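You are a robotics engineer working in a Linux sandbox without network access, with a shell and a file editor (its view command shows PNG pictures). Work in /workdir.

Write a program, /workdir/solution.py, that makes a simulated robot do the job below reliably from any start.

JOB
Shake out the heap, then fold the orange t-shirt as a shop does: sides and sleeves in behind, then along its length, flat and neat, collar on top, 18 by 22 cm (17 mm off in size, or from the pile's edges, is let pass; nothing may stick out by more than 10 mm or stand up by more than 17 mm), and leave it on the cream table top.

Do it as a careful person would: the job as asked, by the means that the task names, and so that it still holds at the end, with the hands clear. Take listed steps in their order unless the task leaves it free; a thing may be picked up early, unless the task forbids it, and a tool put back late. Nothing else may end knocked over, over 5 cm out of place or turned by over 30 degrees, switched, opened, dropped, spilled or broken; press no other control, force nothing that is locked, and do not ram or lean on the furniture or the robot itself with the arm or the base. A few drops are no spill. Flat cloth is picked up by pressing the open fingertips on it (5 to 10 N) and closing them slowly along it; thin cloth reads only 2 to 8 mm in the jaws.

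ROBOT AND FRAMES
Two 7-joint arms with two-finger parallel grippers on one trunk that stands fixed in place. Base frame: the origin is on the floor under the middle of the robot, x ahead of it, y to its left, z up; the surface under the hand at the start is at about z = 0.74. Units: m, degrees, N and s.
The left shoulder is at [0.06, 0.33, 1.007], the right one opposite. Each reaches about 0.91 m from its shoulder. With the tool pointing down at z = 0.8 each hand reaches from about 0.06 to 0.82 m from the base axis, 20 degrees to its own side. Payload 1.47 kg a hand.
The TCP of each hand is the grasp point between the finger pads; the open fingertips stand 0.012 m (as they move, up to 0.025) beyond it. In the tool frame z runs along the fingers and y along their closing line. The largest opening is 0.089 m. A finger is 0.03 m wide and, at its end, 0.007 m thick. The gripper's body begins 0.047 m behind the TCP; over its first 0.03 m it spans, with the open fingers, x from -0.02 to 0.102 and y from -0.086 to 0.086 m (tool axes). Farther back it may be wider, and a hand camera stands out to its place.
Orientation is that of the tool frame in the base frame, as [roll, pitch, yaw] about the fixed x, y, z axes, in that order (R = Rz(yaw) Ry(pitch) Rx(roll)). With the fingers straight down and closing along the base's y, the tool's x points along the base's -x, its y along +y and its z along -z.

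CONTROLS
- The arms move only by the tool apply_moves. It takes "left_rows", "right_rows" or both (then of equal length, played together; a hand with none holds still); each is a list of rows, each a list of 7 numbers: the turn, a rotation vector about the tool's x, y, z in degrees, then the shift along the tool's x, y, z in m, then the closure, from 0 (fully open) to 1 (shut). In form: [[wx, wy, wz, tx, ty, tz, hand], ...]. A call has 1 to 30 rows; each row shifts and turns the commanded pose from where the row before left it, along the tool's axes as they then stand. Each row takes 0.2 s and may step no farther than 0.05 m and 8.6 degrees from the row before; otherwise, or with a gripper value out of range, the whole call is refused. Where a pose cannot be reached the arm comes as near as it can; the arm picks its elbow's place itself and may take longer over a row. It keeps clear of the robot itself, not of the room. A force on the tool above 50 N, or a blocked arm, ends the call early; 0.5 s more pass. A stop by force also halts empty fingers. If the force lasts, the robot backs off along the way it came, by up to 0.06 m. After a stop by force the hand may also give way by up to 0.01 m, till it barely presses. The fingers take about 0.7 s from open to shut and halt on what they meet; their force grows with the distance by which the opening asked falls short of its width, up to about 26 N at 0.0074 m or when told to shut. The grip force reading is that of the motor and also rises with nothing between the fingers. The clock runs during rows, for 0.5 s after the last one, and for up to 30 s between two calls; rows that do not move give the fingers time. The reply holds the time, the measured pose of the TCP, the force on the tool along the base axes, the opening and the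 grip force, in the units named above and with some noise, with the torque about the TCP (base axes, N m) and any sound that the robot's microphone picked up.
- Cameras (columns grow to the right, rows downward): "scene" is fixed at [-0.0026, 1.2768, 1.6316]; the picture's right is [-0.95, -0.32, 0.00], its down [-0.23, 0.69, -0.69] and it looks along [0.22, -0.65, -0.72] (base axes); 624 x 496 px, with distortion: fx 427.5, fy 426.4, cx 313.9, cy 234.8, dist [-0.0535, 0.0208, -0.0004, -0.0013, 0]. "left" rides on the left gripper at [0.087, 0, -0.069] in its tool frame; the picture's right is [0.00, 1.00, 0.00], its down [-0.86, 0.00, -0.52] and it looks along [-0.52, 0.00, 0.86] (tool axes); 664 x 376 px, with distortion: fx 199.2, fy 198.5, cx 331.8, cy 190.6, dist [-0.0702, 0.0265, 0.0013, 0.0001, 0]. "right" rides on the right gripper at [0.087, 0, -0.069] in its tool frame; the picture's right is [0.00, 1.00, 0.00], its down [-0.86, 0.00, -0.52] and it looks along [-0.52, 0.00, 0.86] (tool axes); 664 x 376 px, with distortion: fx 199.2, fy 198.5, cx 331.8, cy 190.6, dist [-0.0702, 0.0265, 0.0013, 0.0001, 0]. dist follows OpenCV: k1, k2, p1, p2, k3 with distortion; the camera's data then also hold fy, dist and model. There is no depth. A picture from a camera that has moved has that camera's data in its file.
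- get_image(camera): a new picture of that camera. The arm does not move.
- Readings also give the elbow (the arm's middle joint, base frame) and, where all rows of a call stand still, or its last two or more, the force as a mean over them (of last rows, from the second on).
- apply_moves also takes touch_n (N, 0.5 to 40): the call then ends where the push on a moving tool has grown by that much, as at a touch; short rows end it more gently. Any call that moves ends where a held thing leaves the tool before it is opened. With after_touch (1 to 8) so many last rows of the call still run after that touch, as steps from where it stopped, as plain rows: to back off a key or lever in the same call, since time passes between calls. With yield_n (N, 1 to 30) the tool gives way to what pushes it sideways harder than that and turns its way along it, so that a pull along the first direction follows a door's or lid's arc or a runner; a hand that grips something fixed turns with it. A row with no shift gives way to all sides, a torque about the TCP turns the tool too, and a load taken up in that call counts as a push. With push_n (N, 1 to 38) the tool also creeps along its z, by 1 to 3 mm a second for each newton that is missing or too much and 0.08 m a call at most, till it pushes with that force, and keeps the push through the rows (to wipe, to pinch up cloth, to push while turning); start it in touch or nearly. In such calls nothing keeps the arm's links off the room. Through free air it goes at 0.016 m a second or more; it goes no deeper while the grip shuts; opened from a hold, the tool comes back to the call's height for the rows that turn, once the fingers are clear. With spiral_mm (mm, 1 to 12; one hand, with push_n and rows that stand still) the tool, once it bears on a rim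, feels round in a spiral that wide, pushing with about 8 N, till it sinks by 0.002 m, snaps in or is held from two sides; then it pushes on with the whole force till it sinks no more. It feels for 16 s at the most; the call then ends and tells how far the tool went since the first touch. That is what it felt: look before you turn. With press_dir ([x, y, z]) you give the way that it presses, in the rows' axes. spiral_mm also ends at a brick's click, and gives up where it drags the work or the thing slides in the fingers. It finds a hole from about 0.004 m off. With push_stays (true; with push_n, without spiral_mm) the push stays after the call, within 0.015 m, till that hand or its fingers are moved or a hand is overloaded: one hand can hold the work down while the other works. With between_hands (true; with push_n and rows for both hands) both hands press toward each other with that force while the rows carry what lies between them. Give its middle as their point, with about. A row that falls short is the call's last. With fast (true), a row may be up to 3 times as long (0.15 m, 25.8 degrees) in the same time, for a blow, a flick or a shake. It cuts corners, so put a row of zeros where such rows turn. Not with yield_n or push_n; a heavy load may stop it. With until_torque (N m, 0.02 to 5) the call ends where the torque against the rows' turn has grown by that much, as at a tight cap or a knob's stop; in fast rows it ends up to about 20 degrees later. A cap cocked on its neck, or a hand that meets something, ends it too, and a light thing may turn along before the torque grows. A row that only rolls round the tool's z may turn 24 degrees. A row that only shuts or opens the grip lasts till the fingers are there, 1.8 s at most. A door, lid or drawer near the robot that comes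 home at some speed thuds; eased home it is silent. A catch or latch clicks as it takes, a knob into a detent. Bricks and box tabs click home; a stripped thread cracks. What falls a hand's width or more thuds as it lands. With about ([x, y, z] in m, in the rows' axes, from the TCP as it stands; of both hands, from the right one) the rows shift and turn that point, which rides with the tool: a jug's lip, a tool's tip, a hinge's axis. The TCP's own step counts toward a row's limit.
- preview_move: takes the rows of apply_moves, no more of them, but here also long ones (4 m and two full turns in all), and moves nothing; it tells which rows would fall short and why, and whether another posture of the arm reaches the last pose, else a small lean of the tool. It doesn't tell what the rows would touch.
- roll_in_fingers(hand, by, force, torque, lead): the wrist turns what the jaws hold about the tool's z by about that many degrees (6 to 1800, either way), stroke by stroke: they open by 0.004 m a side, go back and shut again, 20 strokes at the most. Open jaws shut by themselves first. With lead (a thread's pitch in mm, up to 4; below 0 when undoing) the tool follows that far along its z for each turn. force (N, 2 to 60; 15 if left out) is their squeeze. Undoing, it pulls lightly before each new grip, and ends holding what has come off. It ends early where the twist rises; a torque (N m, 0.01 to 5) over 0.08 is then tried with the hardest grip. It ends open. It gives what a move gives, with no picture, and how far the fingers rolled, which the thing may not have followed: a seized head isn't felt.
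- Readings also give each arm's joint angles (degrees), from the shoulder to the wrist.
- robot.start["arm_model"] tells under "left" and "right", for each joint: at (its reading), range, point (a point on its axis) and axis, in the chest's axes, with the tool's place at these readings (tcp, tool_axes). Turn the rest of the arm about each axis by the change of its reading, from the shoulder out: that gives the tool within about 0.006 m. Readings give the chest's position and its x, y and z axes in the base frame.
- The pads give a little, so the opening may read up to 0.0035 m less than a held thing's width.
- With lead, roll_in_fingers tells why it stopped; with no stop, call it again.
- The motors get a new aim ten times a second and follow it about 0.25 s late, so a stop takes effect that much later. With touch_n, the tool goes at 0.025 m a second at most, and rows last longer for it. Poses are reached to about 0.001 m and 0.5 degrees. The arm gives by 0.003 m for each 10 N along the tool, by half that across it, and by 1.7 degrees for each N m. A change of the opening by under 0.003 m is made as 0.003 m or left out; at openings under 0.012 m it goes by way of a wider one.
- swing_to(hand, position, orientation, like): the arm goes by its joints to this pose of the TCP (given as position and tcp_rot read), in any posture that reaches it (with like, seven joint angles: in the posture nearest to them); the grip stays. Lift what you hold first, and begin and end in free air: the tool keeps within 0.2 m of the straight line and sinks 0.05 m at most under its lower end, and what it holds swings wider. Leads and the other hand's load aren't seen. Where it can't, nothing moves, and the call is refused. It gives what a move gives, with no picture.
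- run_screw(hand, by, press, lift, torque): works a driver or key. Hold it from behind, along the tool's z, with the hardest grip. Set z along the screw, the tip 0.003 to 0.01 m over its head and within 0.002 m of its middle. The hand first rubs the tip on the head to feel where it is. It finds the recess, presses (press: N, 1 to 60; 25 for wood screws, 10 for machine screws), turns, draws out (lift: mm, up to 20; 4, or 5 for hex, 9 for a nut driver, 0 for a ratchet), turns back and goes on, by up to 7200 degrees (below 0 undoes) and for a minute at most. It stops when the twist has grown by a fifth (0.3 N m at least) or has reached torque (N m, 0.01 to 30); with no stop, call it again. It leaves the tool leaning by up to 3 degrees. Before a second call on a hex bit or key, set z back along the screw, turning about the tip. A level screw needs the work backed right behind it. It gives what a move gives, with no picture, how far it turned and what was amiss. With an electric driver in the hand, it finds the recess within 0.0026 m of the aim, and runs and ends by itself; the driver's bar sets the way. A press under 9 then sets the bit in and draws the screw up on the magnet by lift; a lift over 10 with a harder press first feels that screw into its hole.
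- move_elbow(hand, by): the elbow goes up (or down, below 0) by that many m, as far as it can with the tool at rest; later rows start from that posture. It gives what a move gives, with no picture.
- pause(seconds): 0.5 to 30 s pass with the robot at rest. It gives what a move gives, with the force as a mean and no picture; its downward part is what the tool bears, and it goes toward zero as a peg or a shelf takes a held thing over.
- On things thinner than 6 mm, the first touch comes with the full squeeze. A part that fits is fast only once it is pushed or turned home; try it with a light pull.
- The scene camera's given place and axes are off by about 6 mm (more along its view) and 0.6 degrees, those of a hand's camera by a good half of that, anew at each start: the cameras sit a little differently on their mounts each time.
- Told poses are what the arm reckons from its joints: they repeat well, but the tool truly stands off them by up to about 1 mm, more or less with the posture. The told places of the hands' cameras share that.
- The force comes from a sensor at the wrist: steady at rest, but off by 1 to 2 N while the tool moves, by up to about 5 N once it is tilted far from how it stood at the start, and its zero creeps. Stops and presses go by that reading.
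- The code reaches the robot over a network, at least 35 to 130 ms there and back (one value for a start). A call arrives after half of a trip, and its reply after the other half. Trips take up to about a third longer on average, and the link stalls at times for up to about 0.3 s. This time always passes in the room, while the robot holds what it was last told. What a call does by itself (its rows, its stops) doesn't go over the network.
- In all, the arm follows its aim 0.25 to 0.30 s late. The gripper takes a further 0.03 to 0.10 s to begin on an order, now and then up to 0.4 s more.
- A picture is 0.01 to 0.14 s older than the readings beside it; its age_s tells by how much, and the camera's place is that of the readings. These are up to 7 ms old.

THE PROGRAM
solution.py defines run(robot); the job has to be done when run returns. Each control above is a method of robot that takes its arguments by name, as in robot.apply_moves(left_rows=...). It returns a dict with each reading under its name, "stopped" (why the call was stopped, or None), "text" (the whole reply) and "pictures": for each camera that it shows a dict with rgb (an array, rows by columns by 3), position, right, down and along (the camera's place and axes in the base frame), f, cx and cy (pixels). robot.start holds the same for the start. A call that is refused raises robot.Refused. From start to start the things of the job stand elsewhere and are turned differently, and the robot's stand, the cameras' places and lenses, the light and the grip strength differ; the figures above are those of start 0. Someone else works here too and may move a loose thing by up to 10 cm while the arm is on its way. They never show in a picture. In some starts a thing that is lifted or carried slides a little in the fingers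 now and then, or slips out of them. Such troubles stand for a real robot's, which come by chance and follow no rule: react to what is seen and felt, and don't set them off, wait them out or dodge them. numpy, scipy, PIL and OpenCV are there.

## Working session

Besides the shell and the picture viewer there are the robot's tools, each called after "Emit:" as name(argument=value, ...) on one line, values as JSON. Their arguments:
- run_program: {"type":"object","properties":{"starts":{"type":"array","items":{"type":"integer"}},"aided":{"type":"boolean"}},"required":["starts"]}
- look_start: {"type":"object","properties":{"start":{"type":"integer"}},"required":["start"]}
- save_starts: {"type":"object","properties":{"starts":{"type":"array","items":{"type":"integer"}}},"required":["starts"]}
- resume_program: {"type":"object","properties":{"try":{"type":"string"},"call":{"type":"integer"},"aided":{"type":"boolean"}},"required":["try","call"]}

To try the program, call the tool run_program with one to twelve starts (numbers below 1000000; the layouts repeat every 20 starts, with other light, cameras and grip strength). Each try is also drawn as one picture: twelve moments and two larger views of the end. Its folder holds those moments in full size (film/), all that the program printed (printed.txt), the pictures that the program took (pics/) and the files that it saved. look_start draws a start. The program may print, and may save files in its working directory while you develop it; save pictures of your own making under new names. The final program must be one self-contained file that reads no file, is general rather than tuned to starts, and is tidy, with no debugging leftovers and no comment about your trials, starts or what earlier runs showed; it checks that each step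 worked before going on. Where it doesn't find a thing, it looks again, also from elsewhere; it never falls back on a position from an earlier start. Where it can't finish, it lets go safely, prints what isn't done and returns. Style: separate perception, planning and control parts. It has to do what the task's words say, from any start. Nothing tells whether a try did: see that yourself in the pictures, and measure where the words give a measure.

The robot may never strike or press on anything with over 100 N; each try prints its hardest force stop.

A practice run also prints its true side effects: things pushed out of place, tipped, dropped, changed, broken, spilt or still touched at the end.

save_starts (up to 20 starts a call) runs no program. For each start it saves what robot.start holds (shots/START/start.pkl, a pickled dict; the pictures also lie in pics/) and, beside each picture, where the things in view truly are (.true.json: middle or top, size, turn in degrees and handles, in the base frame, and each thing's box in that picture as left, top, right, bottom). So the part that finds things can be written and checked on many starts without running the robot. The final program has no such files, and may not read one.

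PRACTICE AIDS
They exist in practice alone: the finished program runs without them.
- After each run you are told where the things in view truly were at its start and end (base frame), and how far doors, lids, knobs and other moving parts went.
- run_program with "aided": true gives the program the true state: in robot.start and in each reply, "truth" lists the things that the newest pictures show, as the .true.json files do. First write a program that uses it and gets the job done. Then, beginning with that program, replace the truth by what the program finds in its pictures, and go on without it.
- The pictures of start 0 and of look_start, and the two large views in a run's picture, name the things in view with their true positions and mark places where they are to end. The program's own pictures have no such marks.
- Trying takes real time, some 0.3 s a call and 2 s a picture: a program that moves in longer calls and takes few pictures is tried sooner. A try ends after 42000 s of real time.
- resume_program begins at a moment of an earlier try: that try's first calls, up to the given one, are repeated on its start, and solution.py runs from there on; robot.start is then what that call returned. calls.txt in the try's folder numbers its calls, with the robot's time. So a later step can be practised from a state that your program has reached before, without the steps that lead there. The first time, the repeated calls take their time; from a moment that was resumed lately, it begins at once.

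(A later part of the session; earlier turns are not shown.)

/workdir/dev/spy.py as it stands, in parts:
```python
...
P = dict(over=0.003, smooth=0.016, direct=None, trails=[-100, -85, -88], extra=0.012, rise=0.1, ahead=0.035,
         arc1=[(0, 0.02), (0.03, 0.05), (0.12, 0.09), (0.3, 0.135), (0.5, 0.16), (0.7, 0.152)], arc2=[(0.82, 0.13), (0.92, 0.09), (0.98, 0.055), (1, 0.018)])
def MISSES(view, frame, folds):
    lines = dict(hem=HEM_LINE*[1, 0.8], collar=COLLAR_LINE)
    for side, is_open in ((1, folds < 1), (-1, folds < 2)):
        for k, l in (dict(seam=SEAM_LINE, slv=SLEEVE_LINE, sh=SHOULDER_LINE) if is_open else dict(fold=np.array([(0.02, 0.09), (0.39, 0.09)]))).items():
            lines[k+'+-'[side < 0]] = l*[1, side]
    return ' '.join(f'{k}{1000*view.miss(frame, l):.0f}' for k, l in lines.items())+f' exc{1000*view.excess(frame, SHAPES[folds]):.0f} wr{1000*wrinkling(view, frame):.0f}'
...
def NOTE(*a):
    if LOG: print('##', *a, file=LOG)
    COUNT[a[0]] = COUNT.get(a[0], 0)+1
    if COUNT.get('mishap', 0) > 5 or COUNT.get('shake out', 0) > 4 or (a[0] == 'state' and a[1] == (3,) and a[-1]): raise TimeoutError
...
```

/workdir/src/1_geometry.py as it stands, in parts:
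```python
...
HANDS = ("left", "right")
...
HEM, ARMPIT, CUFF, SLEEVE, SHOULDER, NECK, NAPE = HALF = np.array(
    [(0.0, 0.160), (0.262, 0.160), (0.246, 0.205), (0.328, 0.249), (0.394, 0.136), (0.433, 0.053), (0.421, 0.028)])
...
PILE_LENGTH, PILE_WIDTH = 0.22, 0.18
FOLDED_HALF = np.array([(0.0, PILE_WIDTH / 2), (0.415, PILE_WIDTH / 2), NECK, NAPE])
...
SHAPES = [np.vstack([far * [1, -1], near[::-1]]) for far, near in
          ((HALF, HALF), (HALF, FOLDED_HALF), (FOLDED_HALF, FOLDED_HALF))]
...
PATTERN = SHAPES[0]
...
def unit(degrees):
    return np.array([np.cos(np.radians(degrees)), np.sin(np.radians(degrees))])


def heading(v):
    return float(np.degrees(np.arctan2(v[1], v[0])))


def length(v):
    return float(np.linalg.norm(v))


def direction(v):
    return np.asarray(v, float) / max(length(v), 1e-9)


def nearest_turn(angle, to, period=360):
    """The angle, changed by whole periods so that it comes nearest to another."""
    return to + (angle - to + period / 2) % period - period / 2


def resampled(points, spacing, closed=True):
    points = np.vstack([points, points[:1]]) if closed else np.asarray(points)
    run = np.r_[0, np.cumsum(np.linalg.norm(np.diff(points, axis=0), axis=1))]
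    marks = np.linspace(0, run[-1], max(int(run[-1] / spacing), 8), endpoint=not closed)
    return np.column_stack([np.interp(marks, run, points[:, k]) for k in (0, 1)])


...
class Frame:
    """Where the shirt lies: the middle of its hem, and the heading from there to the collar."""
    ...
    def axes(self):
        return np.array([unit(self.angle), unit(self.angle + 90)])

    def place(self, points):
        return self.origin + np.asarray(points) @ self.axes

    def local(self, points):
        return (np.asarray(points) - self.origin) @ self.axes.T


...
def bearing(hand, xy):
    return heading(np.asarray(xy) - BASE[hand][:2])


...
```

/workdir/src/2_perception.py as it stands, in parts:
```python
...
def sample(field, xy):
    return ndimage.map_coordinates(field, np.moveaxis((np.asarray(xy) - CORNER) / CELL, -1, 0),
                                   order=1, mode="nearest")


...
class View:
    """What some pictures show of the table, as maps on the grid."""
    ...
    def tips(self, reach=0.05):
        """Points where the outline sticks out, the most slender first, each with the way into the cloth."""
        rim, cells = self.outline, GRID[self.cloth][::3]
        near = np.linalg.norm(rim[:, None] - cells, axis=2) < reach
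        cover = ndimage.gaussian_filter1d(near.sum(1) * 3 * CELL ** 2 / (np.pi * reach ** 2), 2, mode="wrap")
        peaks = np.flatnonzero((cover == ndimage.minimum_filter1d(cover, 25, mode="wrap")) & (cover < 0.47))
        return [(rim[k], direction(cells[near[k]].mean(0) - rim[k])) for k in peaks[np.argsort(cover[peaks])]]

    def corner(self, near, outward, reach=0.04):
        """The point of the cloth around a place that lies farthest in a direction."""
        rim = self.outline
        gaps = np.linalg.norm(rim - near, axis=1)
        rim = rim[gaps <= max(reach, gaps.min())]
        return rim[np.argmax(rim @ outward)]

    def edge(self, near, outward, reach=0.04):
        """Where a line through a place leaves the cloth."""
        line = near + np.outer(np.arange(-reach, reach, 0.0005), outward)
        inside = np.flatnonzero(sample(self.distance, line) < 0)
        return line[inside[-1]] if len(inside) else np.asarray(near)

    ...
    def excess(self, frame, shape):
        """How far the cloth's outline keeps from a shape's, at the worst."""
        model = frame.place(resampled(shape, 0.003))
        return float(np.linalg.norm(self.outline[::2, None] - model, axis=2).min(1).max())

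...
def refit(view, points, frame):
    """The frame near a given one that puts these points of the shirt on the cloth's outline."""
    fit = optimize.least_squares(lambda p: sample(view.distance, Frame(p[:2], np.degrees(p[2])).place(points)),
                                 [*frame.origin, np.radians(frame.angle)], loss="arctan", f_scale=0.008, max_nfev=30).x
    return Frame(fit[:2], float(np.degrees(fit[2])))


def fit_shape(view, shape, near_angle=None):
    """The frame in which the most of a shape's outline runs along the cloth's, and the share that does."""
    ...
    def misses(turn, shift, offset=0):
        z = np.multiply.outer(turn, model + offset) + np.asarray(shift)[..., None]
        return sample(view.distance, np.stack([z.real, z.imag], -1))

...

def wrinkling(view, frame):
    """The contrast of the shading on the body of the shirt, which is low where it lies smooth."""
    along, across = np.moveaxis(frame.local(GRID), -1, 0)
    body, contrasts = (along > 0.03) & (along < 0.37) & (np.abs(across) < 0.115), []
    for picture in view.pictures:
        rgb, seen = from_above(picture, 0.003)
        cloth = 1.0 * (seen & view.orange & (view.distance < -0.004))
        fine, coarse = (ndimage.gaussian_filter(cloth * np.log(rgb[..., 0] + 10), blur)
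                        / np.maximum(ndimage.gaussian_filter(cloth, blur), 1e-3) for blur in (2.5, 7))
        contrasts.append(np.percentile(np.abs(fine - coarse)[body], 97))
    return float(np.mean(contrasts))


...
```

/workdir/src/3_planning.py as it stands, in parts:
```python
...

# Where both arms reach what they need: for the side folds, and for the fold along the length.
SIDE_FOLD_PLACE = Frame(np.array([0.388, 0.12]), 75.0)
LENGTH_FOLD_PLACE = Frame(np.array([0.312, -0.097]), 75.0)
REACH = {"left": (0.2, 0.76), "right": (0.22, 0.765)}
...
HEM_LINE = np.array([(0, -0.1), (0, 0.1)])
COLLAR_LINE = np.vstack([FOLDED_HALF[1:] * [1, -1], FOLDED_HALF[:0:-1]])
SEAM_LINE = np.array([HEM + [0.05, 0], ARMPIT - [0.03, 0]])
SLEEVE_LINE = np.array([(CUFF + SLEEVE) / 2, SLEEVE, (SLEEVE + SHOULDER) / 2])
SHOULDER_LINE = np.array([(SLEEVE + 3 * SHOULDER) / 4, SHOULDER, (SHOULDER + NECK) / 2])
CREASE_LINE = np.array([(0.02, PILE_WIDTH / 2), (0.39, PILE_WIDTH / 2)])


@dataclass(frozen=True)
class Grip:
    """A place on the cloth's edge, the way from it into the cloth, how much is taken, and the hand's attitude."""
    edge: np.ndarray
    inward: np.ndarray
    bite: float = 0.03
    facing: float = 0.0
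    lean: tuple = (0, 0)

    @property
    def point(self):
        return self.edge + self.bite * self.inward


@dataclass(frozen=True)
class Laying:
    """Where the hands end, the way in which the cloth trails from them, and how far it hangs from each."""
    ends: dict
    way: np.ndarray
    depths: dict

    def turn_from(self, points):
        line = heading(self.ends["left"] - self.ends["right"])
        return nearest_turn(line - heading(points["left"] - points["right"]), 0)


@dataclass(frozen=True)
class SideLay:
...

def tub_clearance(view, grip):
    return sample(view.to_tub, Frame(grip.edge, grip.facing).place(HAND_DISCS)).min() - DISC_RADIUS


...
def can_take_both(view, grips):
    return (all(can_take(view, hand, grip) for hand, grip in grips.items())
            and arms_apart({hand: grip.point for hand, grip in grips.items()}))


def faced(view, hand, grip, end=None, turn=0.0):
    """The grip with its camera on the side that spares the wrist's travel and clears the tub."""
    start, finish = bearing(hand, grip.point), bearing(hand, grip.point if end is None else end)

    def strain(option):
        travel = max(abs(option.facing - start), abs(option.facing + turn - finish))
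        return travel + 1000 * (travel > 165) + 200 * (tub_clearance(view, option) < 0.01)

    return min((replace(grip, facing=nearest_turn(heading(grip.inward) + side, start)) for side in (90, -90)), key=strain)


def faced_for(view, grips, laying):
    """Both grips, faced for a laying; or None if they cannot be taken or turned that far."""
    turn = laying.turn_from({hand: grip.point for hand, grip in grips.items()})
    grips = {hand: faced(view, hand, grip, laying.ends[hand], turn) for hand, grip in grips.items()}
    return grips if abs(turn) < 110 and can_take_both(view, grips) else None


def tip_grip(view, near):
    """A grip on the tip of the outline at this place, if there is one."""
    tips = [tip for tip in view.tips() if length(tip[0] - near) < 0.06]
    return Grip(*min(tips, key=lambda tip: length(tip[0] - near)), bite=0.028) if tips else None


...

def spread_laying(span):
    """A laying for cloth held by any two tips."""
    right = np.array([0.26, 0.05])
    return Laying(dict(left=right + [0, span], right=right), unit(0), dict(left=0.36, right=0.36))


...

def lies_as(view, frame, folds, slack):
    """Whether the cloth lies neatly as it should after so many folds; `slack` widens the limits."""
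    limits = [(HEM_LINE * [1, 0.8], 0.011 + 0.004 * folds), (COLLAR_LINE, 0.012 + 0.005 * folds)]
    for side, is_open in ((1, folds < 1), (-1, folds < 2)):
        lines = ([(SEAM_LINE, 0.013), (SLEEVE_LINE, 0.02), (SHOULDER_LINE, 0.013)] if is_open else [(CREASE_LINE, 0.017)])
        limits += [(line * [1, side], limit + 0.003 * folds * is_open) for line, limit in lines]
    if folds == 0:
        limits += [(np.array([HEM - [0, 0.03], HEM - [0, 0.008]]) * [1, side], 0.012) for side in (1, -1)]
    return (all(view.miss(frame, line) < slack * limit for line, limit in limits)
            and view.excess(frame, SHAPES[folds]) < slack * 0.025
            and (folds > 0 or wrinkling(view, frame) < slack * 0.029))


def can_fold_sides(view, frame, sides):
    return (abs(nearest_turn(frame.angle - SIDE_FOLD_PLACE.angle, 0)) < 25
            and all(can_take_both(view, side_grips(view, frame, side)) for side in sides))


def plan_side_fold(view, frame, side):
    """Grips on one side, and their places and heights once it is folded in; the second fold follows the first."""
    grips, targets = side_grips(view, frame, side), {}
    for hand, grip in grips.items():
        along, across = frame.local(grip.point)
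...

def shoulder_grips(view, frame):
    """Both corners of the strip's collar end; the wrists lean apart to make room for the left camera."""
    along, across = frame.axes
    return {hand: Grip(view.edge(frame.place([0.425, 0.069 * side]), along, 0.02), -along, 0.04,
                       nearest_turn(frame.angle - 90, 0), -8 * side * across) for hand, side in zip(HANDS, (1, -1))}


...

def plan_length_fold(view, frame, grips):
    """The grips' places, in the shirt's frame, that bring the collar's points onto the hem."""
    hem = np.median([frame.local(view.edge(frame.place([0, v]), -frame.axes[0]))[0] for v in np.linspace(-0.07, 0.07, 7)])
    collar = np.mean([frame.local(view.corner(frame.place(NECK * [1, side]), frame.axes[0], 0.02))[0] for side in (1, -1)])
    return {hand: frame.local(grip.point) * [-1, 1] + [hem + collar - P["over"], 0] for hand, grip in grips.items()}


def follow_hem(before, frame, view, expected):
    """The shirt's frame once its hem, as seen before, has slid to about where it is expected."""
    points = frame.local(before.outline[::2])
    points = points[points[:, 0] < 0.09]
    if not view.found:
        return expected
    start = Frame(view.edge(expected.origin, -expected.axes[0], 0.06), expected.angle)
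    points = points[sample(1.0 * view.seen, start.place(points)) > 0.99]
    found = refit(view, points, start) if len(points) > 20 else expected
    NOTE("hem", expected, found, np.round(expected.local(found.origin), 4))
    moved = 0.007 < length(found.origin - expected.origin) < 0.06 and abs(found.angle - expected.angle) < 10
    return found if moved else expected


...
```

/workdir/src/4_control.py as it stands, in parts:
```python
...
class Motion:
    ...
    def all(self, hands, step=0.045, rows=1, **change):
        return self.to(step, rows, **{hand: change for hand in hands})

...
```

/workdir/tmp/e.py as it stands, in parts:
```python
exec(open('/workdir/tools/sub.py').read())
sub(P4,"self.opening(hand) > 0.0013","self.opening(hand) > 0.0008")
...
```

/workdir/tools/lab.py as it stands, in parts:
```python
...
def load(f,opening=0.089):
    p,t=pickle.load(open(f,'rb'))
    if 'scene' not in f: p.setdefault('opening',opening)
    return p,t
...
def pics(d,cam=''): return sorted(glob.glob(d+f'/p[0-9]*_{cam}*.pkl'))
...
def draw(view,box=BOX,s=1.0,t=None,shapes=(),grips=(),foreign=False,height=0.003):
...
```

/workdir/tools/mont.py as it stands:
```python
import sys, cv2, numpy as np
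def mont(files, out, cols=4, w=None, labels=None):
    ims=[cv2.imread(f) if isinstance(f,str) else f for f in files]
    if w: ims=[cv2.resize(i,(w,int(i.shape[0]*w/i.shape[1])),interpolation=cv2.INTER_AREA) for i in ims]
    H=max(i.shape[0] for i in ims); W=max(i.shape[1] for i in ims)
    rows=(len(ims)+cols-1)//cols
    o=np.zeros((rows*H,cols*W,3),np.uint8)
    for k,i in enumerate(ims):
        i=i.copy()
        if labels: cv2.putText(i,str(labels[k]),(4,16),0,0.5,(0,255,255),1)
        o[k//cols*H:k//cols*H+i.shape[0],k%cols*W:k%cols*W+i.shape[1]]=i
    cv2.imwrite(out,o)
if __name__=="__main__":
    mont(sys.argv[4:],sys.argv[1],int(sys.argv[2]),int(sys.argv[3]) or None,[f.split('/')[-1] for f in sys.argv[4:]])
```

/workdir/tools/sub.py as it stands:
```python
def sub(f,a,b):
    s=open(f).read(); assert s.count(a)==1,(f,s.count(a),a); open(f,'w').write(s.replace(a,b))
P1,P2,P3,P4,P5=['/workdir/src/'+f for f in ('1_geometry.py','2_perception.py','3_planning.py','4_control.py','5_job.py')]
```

View /workdir/tmp/a.png

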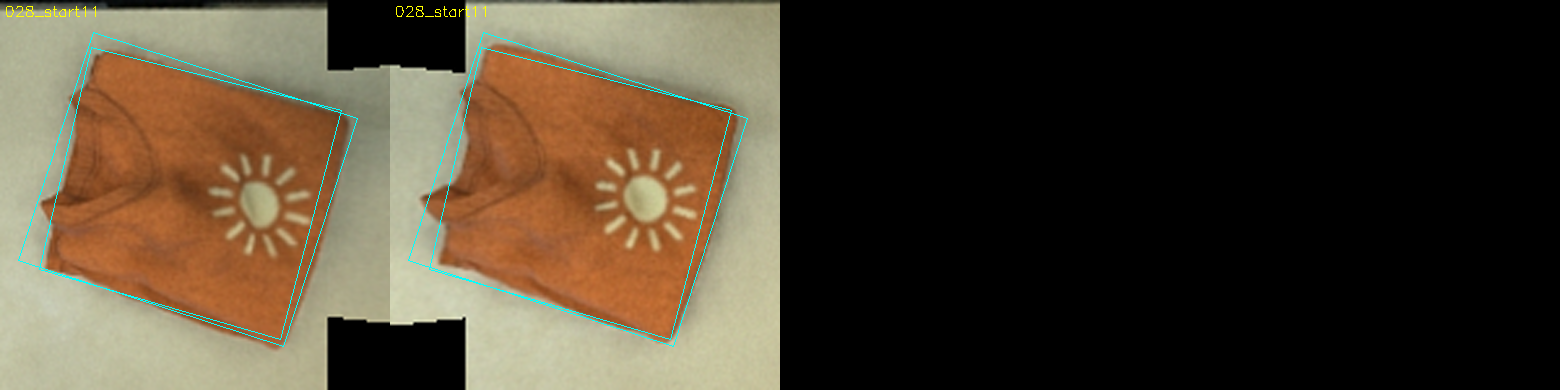

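View /workdir/runs/028_start11/film.png

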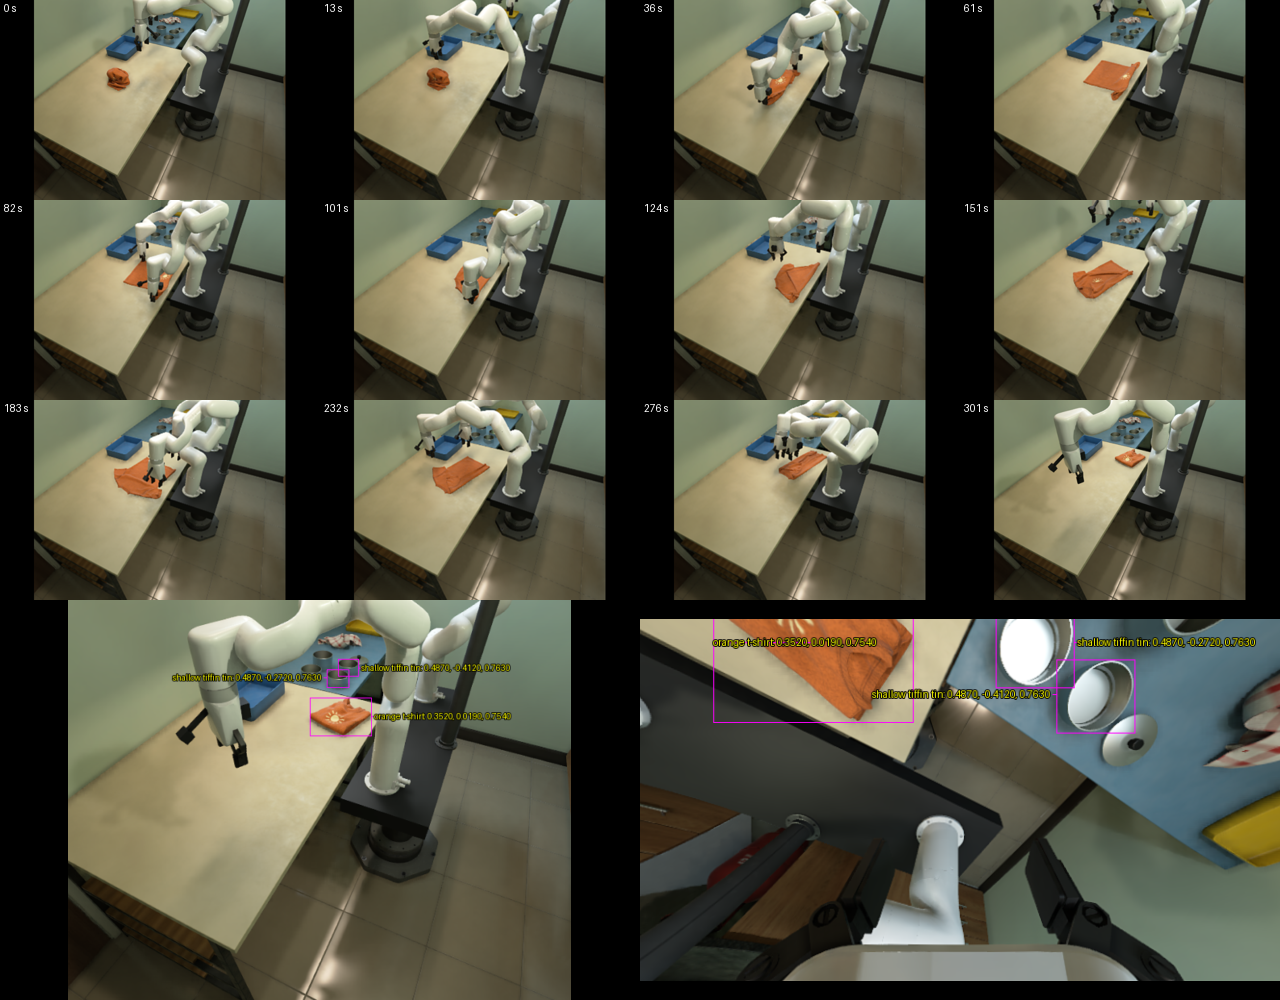

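```bash
cd /workdir && cat > tmp/t4.py <<'E'
"""Large views of chosen surveys with fitted frames: run:start:pic ..."""
exec(open('/workdir/tools/lab.py').read()); exec(open('/workdir/dev/spy.py').read())
import re
def survey_at(r,s,k,h=0.003):
    d=f'/workdir/runs/{int(r):03d}_start{s}'; fs=[f for f in pics(d,'left') if int(os.path.basename(f)[1:4])<=int(k)][-2:]
    L=[load(f) for f in fs]; return View([x[0] for x in L],h),L[-1][1]
if __name__=='__main__':
  ims=[];lab=[]
  for a in sys.argv[1:]:
    v,t=survey_at(*a.split(':')); f,sh=fit_shape(v,PATTERN)
    print(a,'area %.3f share %.2f'%(v.area,sh),np.round(f.origin,2),round(f.angle),MISSES(v,f,0), 'tips',[np.round(p,2).tolist() for p,_ in v.tips()])
    ims.append(draw(v,box=(0.14,0.8,-0.1,0.7),s=0.95,t=t,shapes=[f.place(PATTERN)],grips=[Grip(*p) for p in v.tips()])); lab.append(a)
  mont(ims,'/workdir/tmp/a.png',5,None,lab)
E
python3 tmp/t4.py 28:4:32 28:4:70 28:4:104 28:4:139 28:6:58 28:6:82 28:6:131 28:15:38 28:16:59 28:16:96 28:13:152 28:18:114 28:7:117 28:14:55 28:16:163
```

```text
28:4:32 area 0.113 share 0.49 [0.55 0.3 ] -176 hem4 collar94 seam+2 slv+42 sh+88 seam-2 slv-46 sh-77 exc97 wr5348 tips [[0.26, 0.03], [0.25, 0.52], [0.53, 0.46], [0.56, 0.14], [0.31, 0.08]]
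28:4:70 area 0.102 share 0.50 [0.15 0.16] 40 hem107 collar5 seam+116 slv+14 sh+5 seam-3 slv-3 sh-3 exc146 wr5328 tips [[0.25, 0.04], [0.24, 0.55], [0.55, 0.18], [0.23, 0.47], [0.47, 0.16], [0.51, 0.4], [0.44, 0.48]]
28:4:104 area 0.083 share 0.21 [0.07 0.36] -25 hem85 collar17 seam+47 slv+115 sh+30 seam-85 slv-23 sh-7 exc160 wr5417 tips [[0.25, 0.51], [0.49, 0.31], [0.23, 0.03], [0.4, 0.1], [0.33, 0.04], [0.29, 0.02]]
28:4:139 area 0.106 share 0.43 [0.14 0.44] -39 hem103 collar12 seam+12 slv+5 sh+8 seam-109 slv-3 sh-2 exc142 wr5234 tips [[0.26, 0.57], [0.24, 0.04], [0.55, 0.43], [0.46, 0.44], [0.23, 0.13], [0.5, 0.2], [0.45, 0.14]]
28:6:58 area 0.088 share 0.31 [0.09 0.18] 36 hem93 collar7 seam+99 slv+49 sh+2 seam-25 slv-16 sh-5 exc160 wr5077 tips [[0.25, 0.57], [0.25, 0.05], [0.48, 0.17], [0.41, 0.48], [0.47, 0.4], [0.42, 0.17]]
28:6:82 area 0.106 share 0.44 [0.54 0.3 ] -176 hem2 collar95 seam+5 slv+43 sh+93 seam-10 slv-67 sh-95 exc120 wr5030 tips [[0.25, 0.03], [0.27, 0.52], [0.54, 0.14], [0.52, 0.45], [0.31, 0.08]]
28:6:131 area 0.078 share 0.26 [0.08 0.17] 39 hem90 collar8 seam+101 slv+74 sh+22 seam-26 slv-13 sh-3 exc159 wr5031 tips [[0.25, 0.07], [0.26, 0.58], [0.47, 0.18], [0.45, 0.41], [0.38, 0.49], [0.41, 0.18]]
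28:15:38 area 0.085 share 0.38 [0.08 0.15] 33 hem107 collar6 seam+92 slv+37 sh+1 seam-37 slv-3 sh-4 exc158 wr5352 tips [[0.26, 0.02], [0.48, 0.12], [0.25, 0.51], [0.21, 0.47], [0.39, 0.11], [0.41, 0.43], [0.46, 0.34]]
28:16:59 area 0.114 share 0.36 [0.37 0.14] 76 hem4 collar10 seam+49 slv+147 sh+68 seam-2 slv-35 sh-27 exc83 wr77 tips [[0.24, 0.17], [0.51, 0.11], [0.65, 0.4], [0.37, 0.55], [0.42, 0.57], [0.52, 0.54]]
28:16:96 area 0.095 share 0.34 [0.11 0.43] -36 hem99 collar15 seam+33 slv+4 sh+7 seam-109 slv-25 sh-3 exc159 wr5141 tips [[0.26, 0.56], [0.25, 0.05], [0.52, 0.44], [0.44, 0.45], [0.23, 0.14], [0.43, 0.14], [0.48, 0.22]]
28:13:152 area 0.115 share 0.34 [0.38 0.19] 70 hem5 collar26 seam+4 slv+101 sh+24 seam-26 slv-126 sh-68 exc75 wr62 tips [[0.24, 0.24], [0.52, 0.15], [0.4, 0.61], [0.56, 0.57], [0.47, 0.61], [0.59, 0.54], [0.6, 0.42]]
28:18:114 area 0.129 share 0.42 [0.39 0.13] 80 hem1 collar60 seam+5 slv+25 sh+29 seam-29 slv-69 sh-62 exc71 wr68 tips [[0.67, 0.32], [0.24, 0.16], [0.54, 0.11], [0.62, 0.28], [0.24, 0.51], [0.55, 0.47], [0.24, 0.43], [0.45, 0.52]]
28:7:117 area 0.135 share 0.53 [0.35 0.11] 68 hem41 collar5 seam+35 slv+5 sh+4 seam-12 slv-4 sh-9 exc46 wr51 tips [[0.24, 0.5], [0.53, 0.09], [0.24, 0.15], [0.7, 0.31], [0.63, 0.26], [0.25, 0.42], [0.56, 0.49], [0.46, 0.53]]
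28:14:55 area 0.120 share 0.30 [0.31 0.1 ] 66 hem47 collar10 seam+18 slv+22 sh+4 seam-74 slv-24 sh-9 exc71 wr64 tips [[0.17, 0.21], [0.64, 0.3], [0.22, 0.47], [0.36, 0.11], [0.57, 0.26], [0.53, 0.48], [0.43, 0.52], [0.23, 0.4], [0.59, 0.4]]
28:16:163 area 0.106 share 0.33 [0.28 0.19] 62 hem17 collar12 seam+70 slv+162 sh+81 seam-3 slv-17 sh-12 exc92 wr5205 tips [[0.41, 0.13], [0.64, 0.38], [0.2, 0.24], [0.42, 0.6], [0.54, 0.54], [0.57, 0.33]]
```

View /workdir/tmp/a.png

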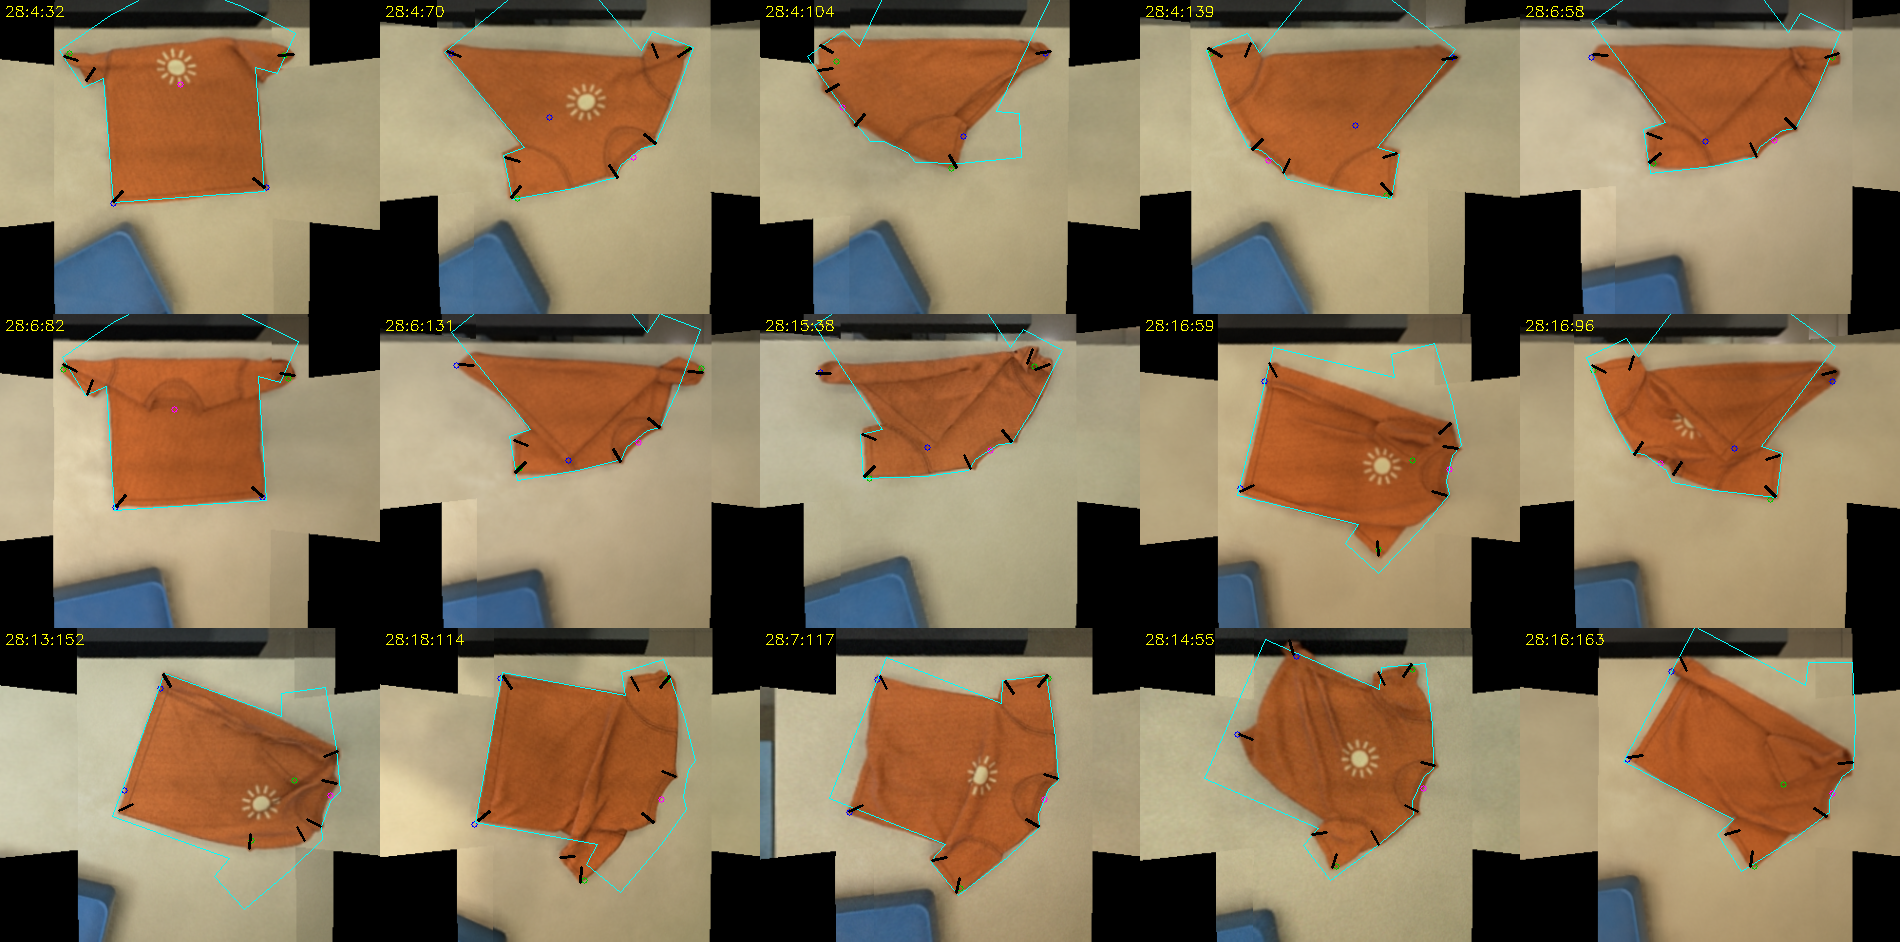

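```bash
cd /workdir && rm -rf tmp/src_028 && cp -r src tmp/src_028 && python3 - <<'E'
exec(open('tools/sub.py').read())
# perception
sub(P2,'''def wrinkling(view, frame):''','''def fit_part(view, line, frame):
    """The frame near a given one that fits one part of the outline best, and by how much that part misses."""
    points = resampled(line, 0.008, closed=False)
    middle = points.mean(0)

    def moved(along, across, turn):
        turned = Frame(frame.place(middle + [along, across]), frame.angle + turn)
        return Frame(turned.place(-middle), turned.angle)

    def mean_miss(trial):
        return np.abs(sample(view.distance, trial.place(points))).mean()

    trials = sorted((moved(*step) for step in np.mgrid[-0.06:0.061:0.015, -0.03:0.031:0.015, -12:13:6].reshape(3, -1).T),
                    key=mean_miss)
    best = min((refit(view, points, trial) for trial in (frame, *trials[:4])), key=mean_miss)
    return best, view.miss(best, line)


def wrinkling(view, frame):''')
sub(P2,'''    body, contrasts = (along > 0.03) & (along < 0.37) & (np.abs(across) < 0.115), []
''','''    body = (along > 0.03) & (along < 0.37) & (across > -0.135) & (across < np.where(along < 0.19, -0.005, -0.095))
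    body, contrasts = body & (view.distance < -0.006), []
''')
sub(P2,'''"""The contrast of the shading on the body of the shirt, which is low where it lies smooth."""''','''"""The contrast of the shading beside the first flap, which is low where the shirt lies smooth."""''')
s=open(P3).read()
a=s.index('@dataclass(frozen=True)\nclass Laying:'); b=s.index('def tub_clearance')
s=s[:a]+'''@dataclass(frozen=True)
class Laying:
    """Where the hands end, the way in which the cloth trails from them, how far it hangs from each,
    how far it is drawn over the table, and the height at which it is let go."""
    ends: dict
    way: np.ndarray
    depths: dict
    drag: float = 0.035
    floor: float = 0.008

    def turn_from(self, points):
        line = heading(self.ends["left"] - self.ends["right"])
        return nearest_turn(line - heading(points["left"] - points["right"]), 0)


@dataclass(frozen=True)
class SideLay:
    """How to take the shirt along one side, shake it, and lay it into a frame, with so many folds then."""
    grips: dict
    shakes: list
    laying: Laying
    goal: Frame
    folds: int
    kind: str


'''+s[b:]
a=s.index('def faced(view'); b=s.index('def faced_for')
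s=s[:a]+'''def faced(view, hand, grip, end=None, turn=0.0):
    """The grip with its camera on the side that spares the wrist's travel, turned a little if that clears the tub."""
    start, finish = bearing(hand, grip.point), bearing(hand, grip.point if end is None else end)

    def strain(option):
        travel = max(abs(option.facing - start), abs(option.facing + turn - finish))
        return (travel + 1000 * (travel > 165) + 400 * (option.inward @ grip.inward < 0.99)
                + 20000 * max(0.01 - tub_clearance(view, option), 0) + 1000 * (tub_clearance(view, option) < 0))

    ways = [heading(grip.inward) + twist for twist in (0, -35, 35)]
    return min((replace(grip, inward=unit(way), facing=nearest_turn(way + side, start))
                for way in ways for side in (90, -90)), key=strain)


'''+s[b:]
a=s.index('def tip_grip'); b=s.index('def spread_laying')
s=s[:a]+'''def tip_grip(view, near, within=0.06):
    """A grip on the most slender tip of the outline around this place, if there is one."""
    return next((Grip(*tip, bite=0.028) for tip in view.tips() if length(tip[0] - near) < within), None)


def side_grips(view, frame, side):
    """The hem corner and the sleeve tip of one side, both taken across the shirt."""
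    along, outward, facing = frame.axes[0], side * frame.axes[1], nearest_turn(frame.angle, 0)
    hem = view.corner(frame.place(HEM * [1, side]), direction(outward - along))
    sleeve = view.corner(frame.place(SLEEVE * [1, side]), direction(outward + 0.6 * along), 0.07)
    return dict(left=Grip(view.edge(sleeve - 0.005 * along, outward), -outward, facing=facing),
                right=Grip(view.edge(hem + 0.014 * along, outward), -outward, facing=facing))


def free_place(view, place, shape):
    """The place, shifted as little as keeps the shirt and the hands on its far side off the tub and the table's edge."""
    rim = resampled(shape, 0.015)

    def cost(offset):
        frame = Frame(place.origin + offset[:2], place.angle + offset[2])
        far_grips = [Grip(frame.place(tip * [1, -1]), frame.axes[1], facing=frame.angle) for tip in (HEM, SLEEVE)]
        tight = max(0, 0.015 - sample(view.to_border, frame.place(rim)).min())
        tight += max(0, 0.015 - min(tub_clearance(view, grip) for grip in far_grips))
        return 10 * tight + length(offset[:2]) + 0.004 * abs(offset[2]), frame

    offsets = np.mgrid[-0.02:0.021:0.01, -0.02:0.081:0.01, -4:9:2].reshape(3, -1).T
    return min(map(cost, offsets), key=lambda option: option[0])[1]


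def side_lay(view, kind, grips, held, trails, drag, folds=0):
    """The lay of a shirt that is held at these points of the pattern, or None if it cannot be taken so.
    It hangs toward each heading on the pattern in turn: to be shaken, and at last to be laid."""
    goal = free_place(view, (OPEN_PLACE, SIDE_FOLD_PLACE)[folds], SHAPES[folds])
    rim = goal.place(resampled(PATTERN, 0.015))
    while drag > 0.04 and sample(view.to_tub, rim - drag * goal.axes[1]).min() < 0.005:
        drag -= 0.01
    *shakes, laying = (Laying({hand: goal.place(held[hand]) for hand in HANDS}, unit(trail) @ goal.axes,
                              {hand: ((PATTERN - held[hand]) @ unit(trail)).max() for hand in HANDS},
                              drag, (0.008, P["floor"])[folds]) for trail in trails)
    grips = faced_for(view, grips, laying)
    return grips and SideLay(grips, shakes, laying, goal, folds, kind)


def plan_lay_by_shoulder(view, frame, side):
    """Takes a shoulder and the hem corner below it, and shakes the rest of the shirt loose."""
    mirror = np.array([1, side])
    top, miss = fit_part(view, COLLAR_PART * mirror, frame)
    hem = tip_grip(view, top.place(HEM * mirror), 0.1)
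    if miss > 0.014 or hem is None or view.miss(top, SEAM_LINE * mirror) > 0.045:
        return None
    inward = (unit(-150) * mirror) @ top.axes
    grips = dict(left=Grip(view.edge(top.place(SHOULDER * mirror), -inward), inward, 0.028), right=hem)
    span = np.clip(length(grips["left"].point - hem.point) + 0.008, 0.36, 0.39)
    held = dict(left=np.array([0.37, 0.122]), right=np.array([0.37 - span, 0.135]))
    return side_lay(view, "shoulder", grips, held, P["trails"], P["sho_drag"])


def plan_lay_by_sleeve(view, frame, side):
    """Takes a sleeve and the hem corner below it, of a shirt whose hem lies open; it comes down spread out."""
    bottom, miss = fit_part(view, HEM_PART * [1, side], frame)
    grips = side_grips(view, bottom, side)
    along, across = bottom.local(grips["left"].edge) * [1, side]
    if miss > 0.025 or across < 0.19 or not 0.22 < along < 0.37 or view.miss(frame, COLLAR_LINE) > 0.075:
        return None
    held = dict(left=np.array([0.323 + P["extra"], 0.219]), right=np.array([0.014, 0.13]))
    return side_lay(view, "sleeve", grips, held, [P["slv_trail"]], 0.035)


def plan_lay_by_crease(view, frame, folded):
    """Takes both ends of the first crease. An open shirt has to lie face up: its far side then hangs down
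    behind and comes to lie folded in. If that side is folded in already, the shirt is only laid anew."""
    side = 1 if folded else -1
    lines = (FOLDED_HEM_PART, FOLDED_COLLAR_PART) if folded else (HEM_PART * [1, -1], COLLAR_PART * [1, -1])
    (bottom, top), misses = zip(*(fit_part(view, line, frame) for line in lines))
    grips = {}
    for hand, part, along in (("left", top, CREASE_LINE[1, 0]), ("right", bottom, CREASE_LINE[0, 0])):
        place, inward = part.place([along, side * (PILE_WIDTH / 2 + P["out"])]), -side * part.axes[1]
        grips[hand] = Grip(view.edge(place - 0.005 * inward, -inward, 0.02) if folded else place, inward, 0.025)
    NOTE("crease?", folded, np.round(misses, 3), round(length(grips["left"].edge - grips["right"].edge), 3), bottom.angle - top.angle)
    if max(misses) > 0.016 or not 0.3 < length(grips["left"].edge - grips["right"].edge) < 0.4:
        return None
    held = dict(left=CREASE_LINE[1] + [P["taut"], -0.025], right=CREASE_LINE[0] - [0, 0.025])
    return side_lay(view, "crease", grips, held, [-90] * (1 + P["shake"]), P["drag"], folds=1)


def plan_side_lay(view, frame):
    """The next lay on the way to a shirt that lies open and face up, and from there to its first fold; or None."""
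    sides = (1, -1) if view.shows_print else (-1, 1)
    plan = view.shows_print and view.area > OPEN_AREA and plan_lay_by_crease(view, frame, folded=False)
    for planner in (plan_lay_by_sleeve, plan_lay_by_shoulder):
        for side in sides:
            plan = plan or planner(view, frame, side)
    return plan


'''+s[b:]
s=s.replace('''# Where both arms reach what they need: for the side folds, and for the fold along the length.
SIDE_FOLD_PLACE = Frame(np.array([0.388, 0.12]), 75.0)
''','''# Where both arms reach what they need: for the open shirt, the second side fold, and the fold along the length.
OPEN_PLACE = Frame(np.array([0.388, 0.12]), 75.0)
SIDE_FOLD_PLACE = Frame(np.array([0.33, 0.11]), 77.0)
''')
s=s.replace('''CREASE_LINE = np.array([(0.02, PILE_WIDTH / 2), (0.39, PILE_WIDTH / 2)])
''','''CREASE_LINE = np.array([(0.02, PILE_WIDTH / 2), (0.39, PILE_WIDTH / 2)])
HEM_PART = np.array([(0, -0.08), HEM, HEM + [0.15, 0]])
COLLAR_PART = np.array([NECK * [1, -1], NAPE * [1, -1], NAPE, NECK, SHOULDER, (3 * SHOULDER + SLEEVE) / 4])
FOLDED_HEM_PART = np.array([(0, -0.08), FOLDED_HALF[0], FOLDED_HALF[0] + [0.15, 0]])
FOLDED_COLLAR_PART = np.array([NECK * [1, -1], NAPE * [1, -1], NAPE, NECK, FOLDED_HALF[1], FOLDED_HALF[1] - [0.1, 0]])
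OPEN_AREA = 0.128
''')
a=s.index('def lies_as'); b=s.index('def shoulder_grips')
s=s[:a]+'''def lies_as(view, frame, folds, slack):
    """Whether the cloth lies neatly as it should after one or both side folds; `slack` widens the limits."""
    limits = [(HEM_LINE * [1, 0.8], 0.011 + 0.003 * folds), (COLLAR_LINE, 0.012 + 0.005 * folds), (CREASE_LINE, 0.017)]
    far_side = [(SEAM_LINE, 0.015), (SLEEVE_LINE, 0.023), (SHOULDER_LINE, 0.015)] if folds == 1 else [(CREASE_LINE, 0.017)]
    limits += [(line * [1, -1], limit) for line, limit in far_side]
    return (all(view.miss(frame, line) < slack * limit for line, limit in limits)
            and view.excess(frame, SHAPES[folds]) < slack * 0.025
            and (folds == 2 or wrinkling(view, frame) < slack * P["wr"]))


def plan_side_fold(view, frame):
    """Grips on the far side, and their places once it is folded in to the pile's width; or None."""
    grips, targets = side_grips(view, frame, -1), {}
    for hand, grip in grips.items():
        along, across = frame.local(grip.point)
        first = frame.local(view.edge(frame.place([max(along, 0.05), PILE_WIDTH / 2]), frame.axes[1]))[1]
        crease = first - PILE_WIDTH - dict(left=0.005, right=0.002)[hand]
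        targets[hand] = frame.place([along, 2 * crease - across])
    return (grips, targets) if abs(nearest_turn(frame.angle - SIDE_FOLD_PLACE.angle, 0)) < 25 and can_take_both(view, grips) else None


'''+s[b:]
a=s.index('def plan_length_fold'); b=s.index('def follow_hem')
s=s[:a]+'''def plan_length_fold(view, frame, grips):
    """The grips' places, in the shirt's frame, that bring each of the collar's points onto the hem."""
    targets = {}
    for hand, side in zip(HANDS, (1, -1)):
        hem = np.median([frame.local(view.edge(frame.place([0, side * v]), -frame.axes[0]))[0] for v in np.linspace(0.02, 0.08, 7)])
        collar = frame.local(view.corner(frame.place(NECK * [1, side]), frame.axes[0], 0.02))[0]
        targets[hand] = frame.local(grips[hand].point) * [-1, 1] + [hem + collar + P["over"], 0]
    return targets


'''+s[b:]
open(P3,'w').write(s)
E
grep -n '"over"' tmp/src_028/*
```

```text
tmp/src_028/3_planning.py:268:    return {hand: frame.local(grip.point) * [-1, 1] + [hem + collar - P["over"], 0] for hand, grip in grips.items()}
```

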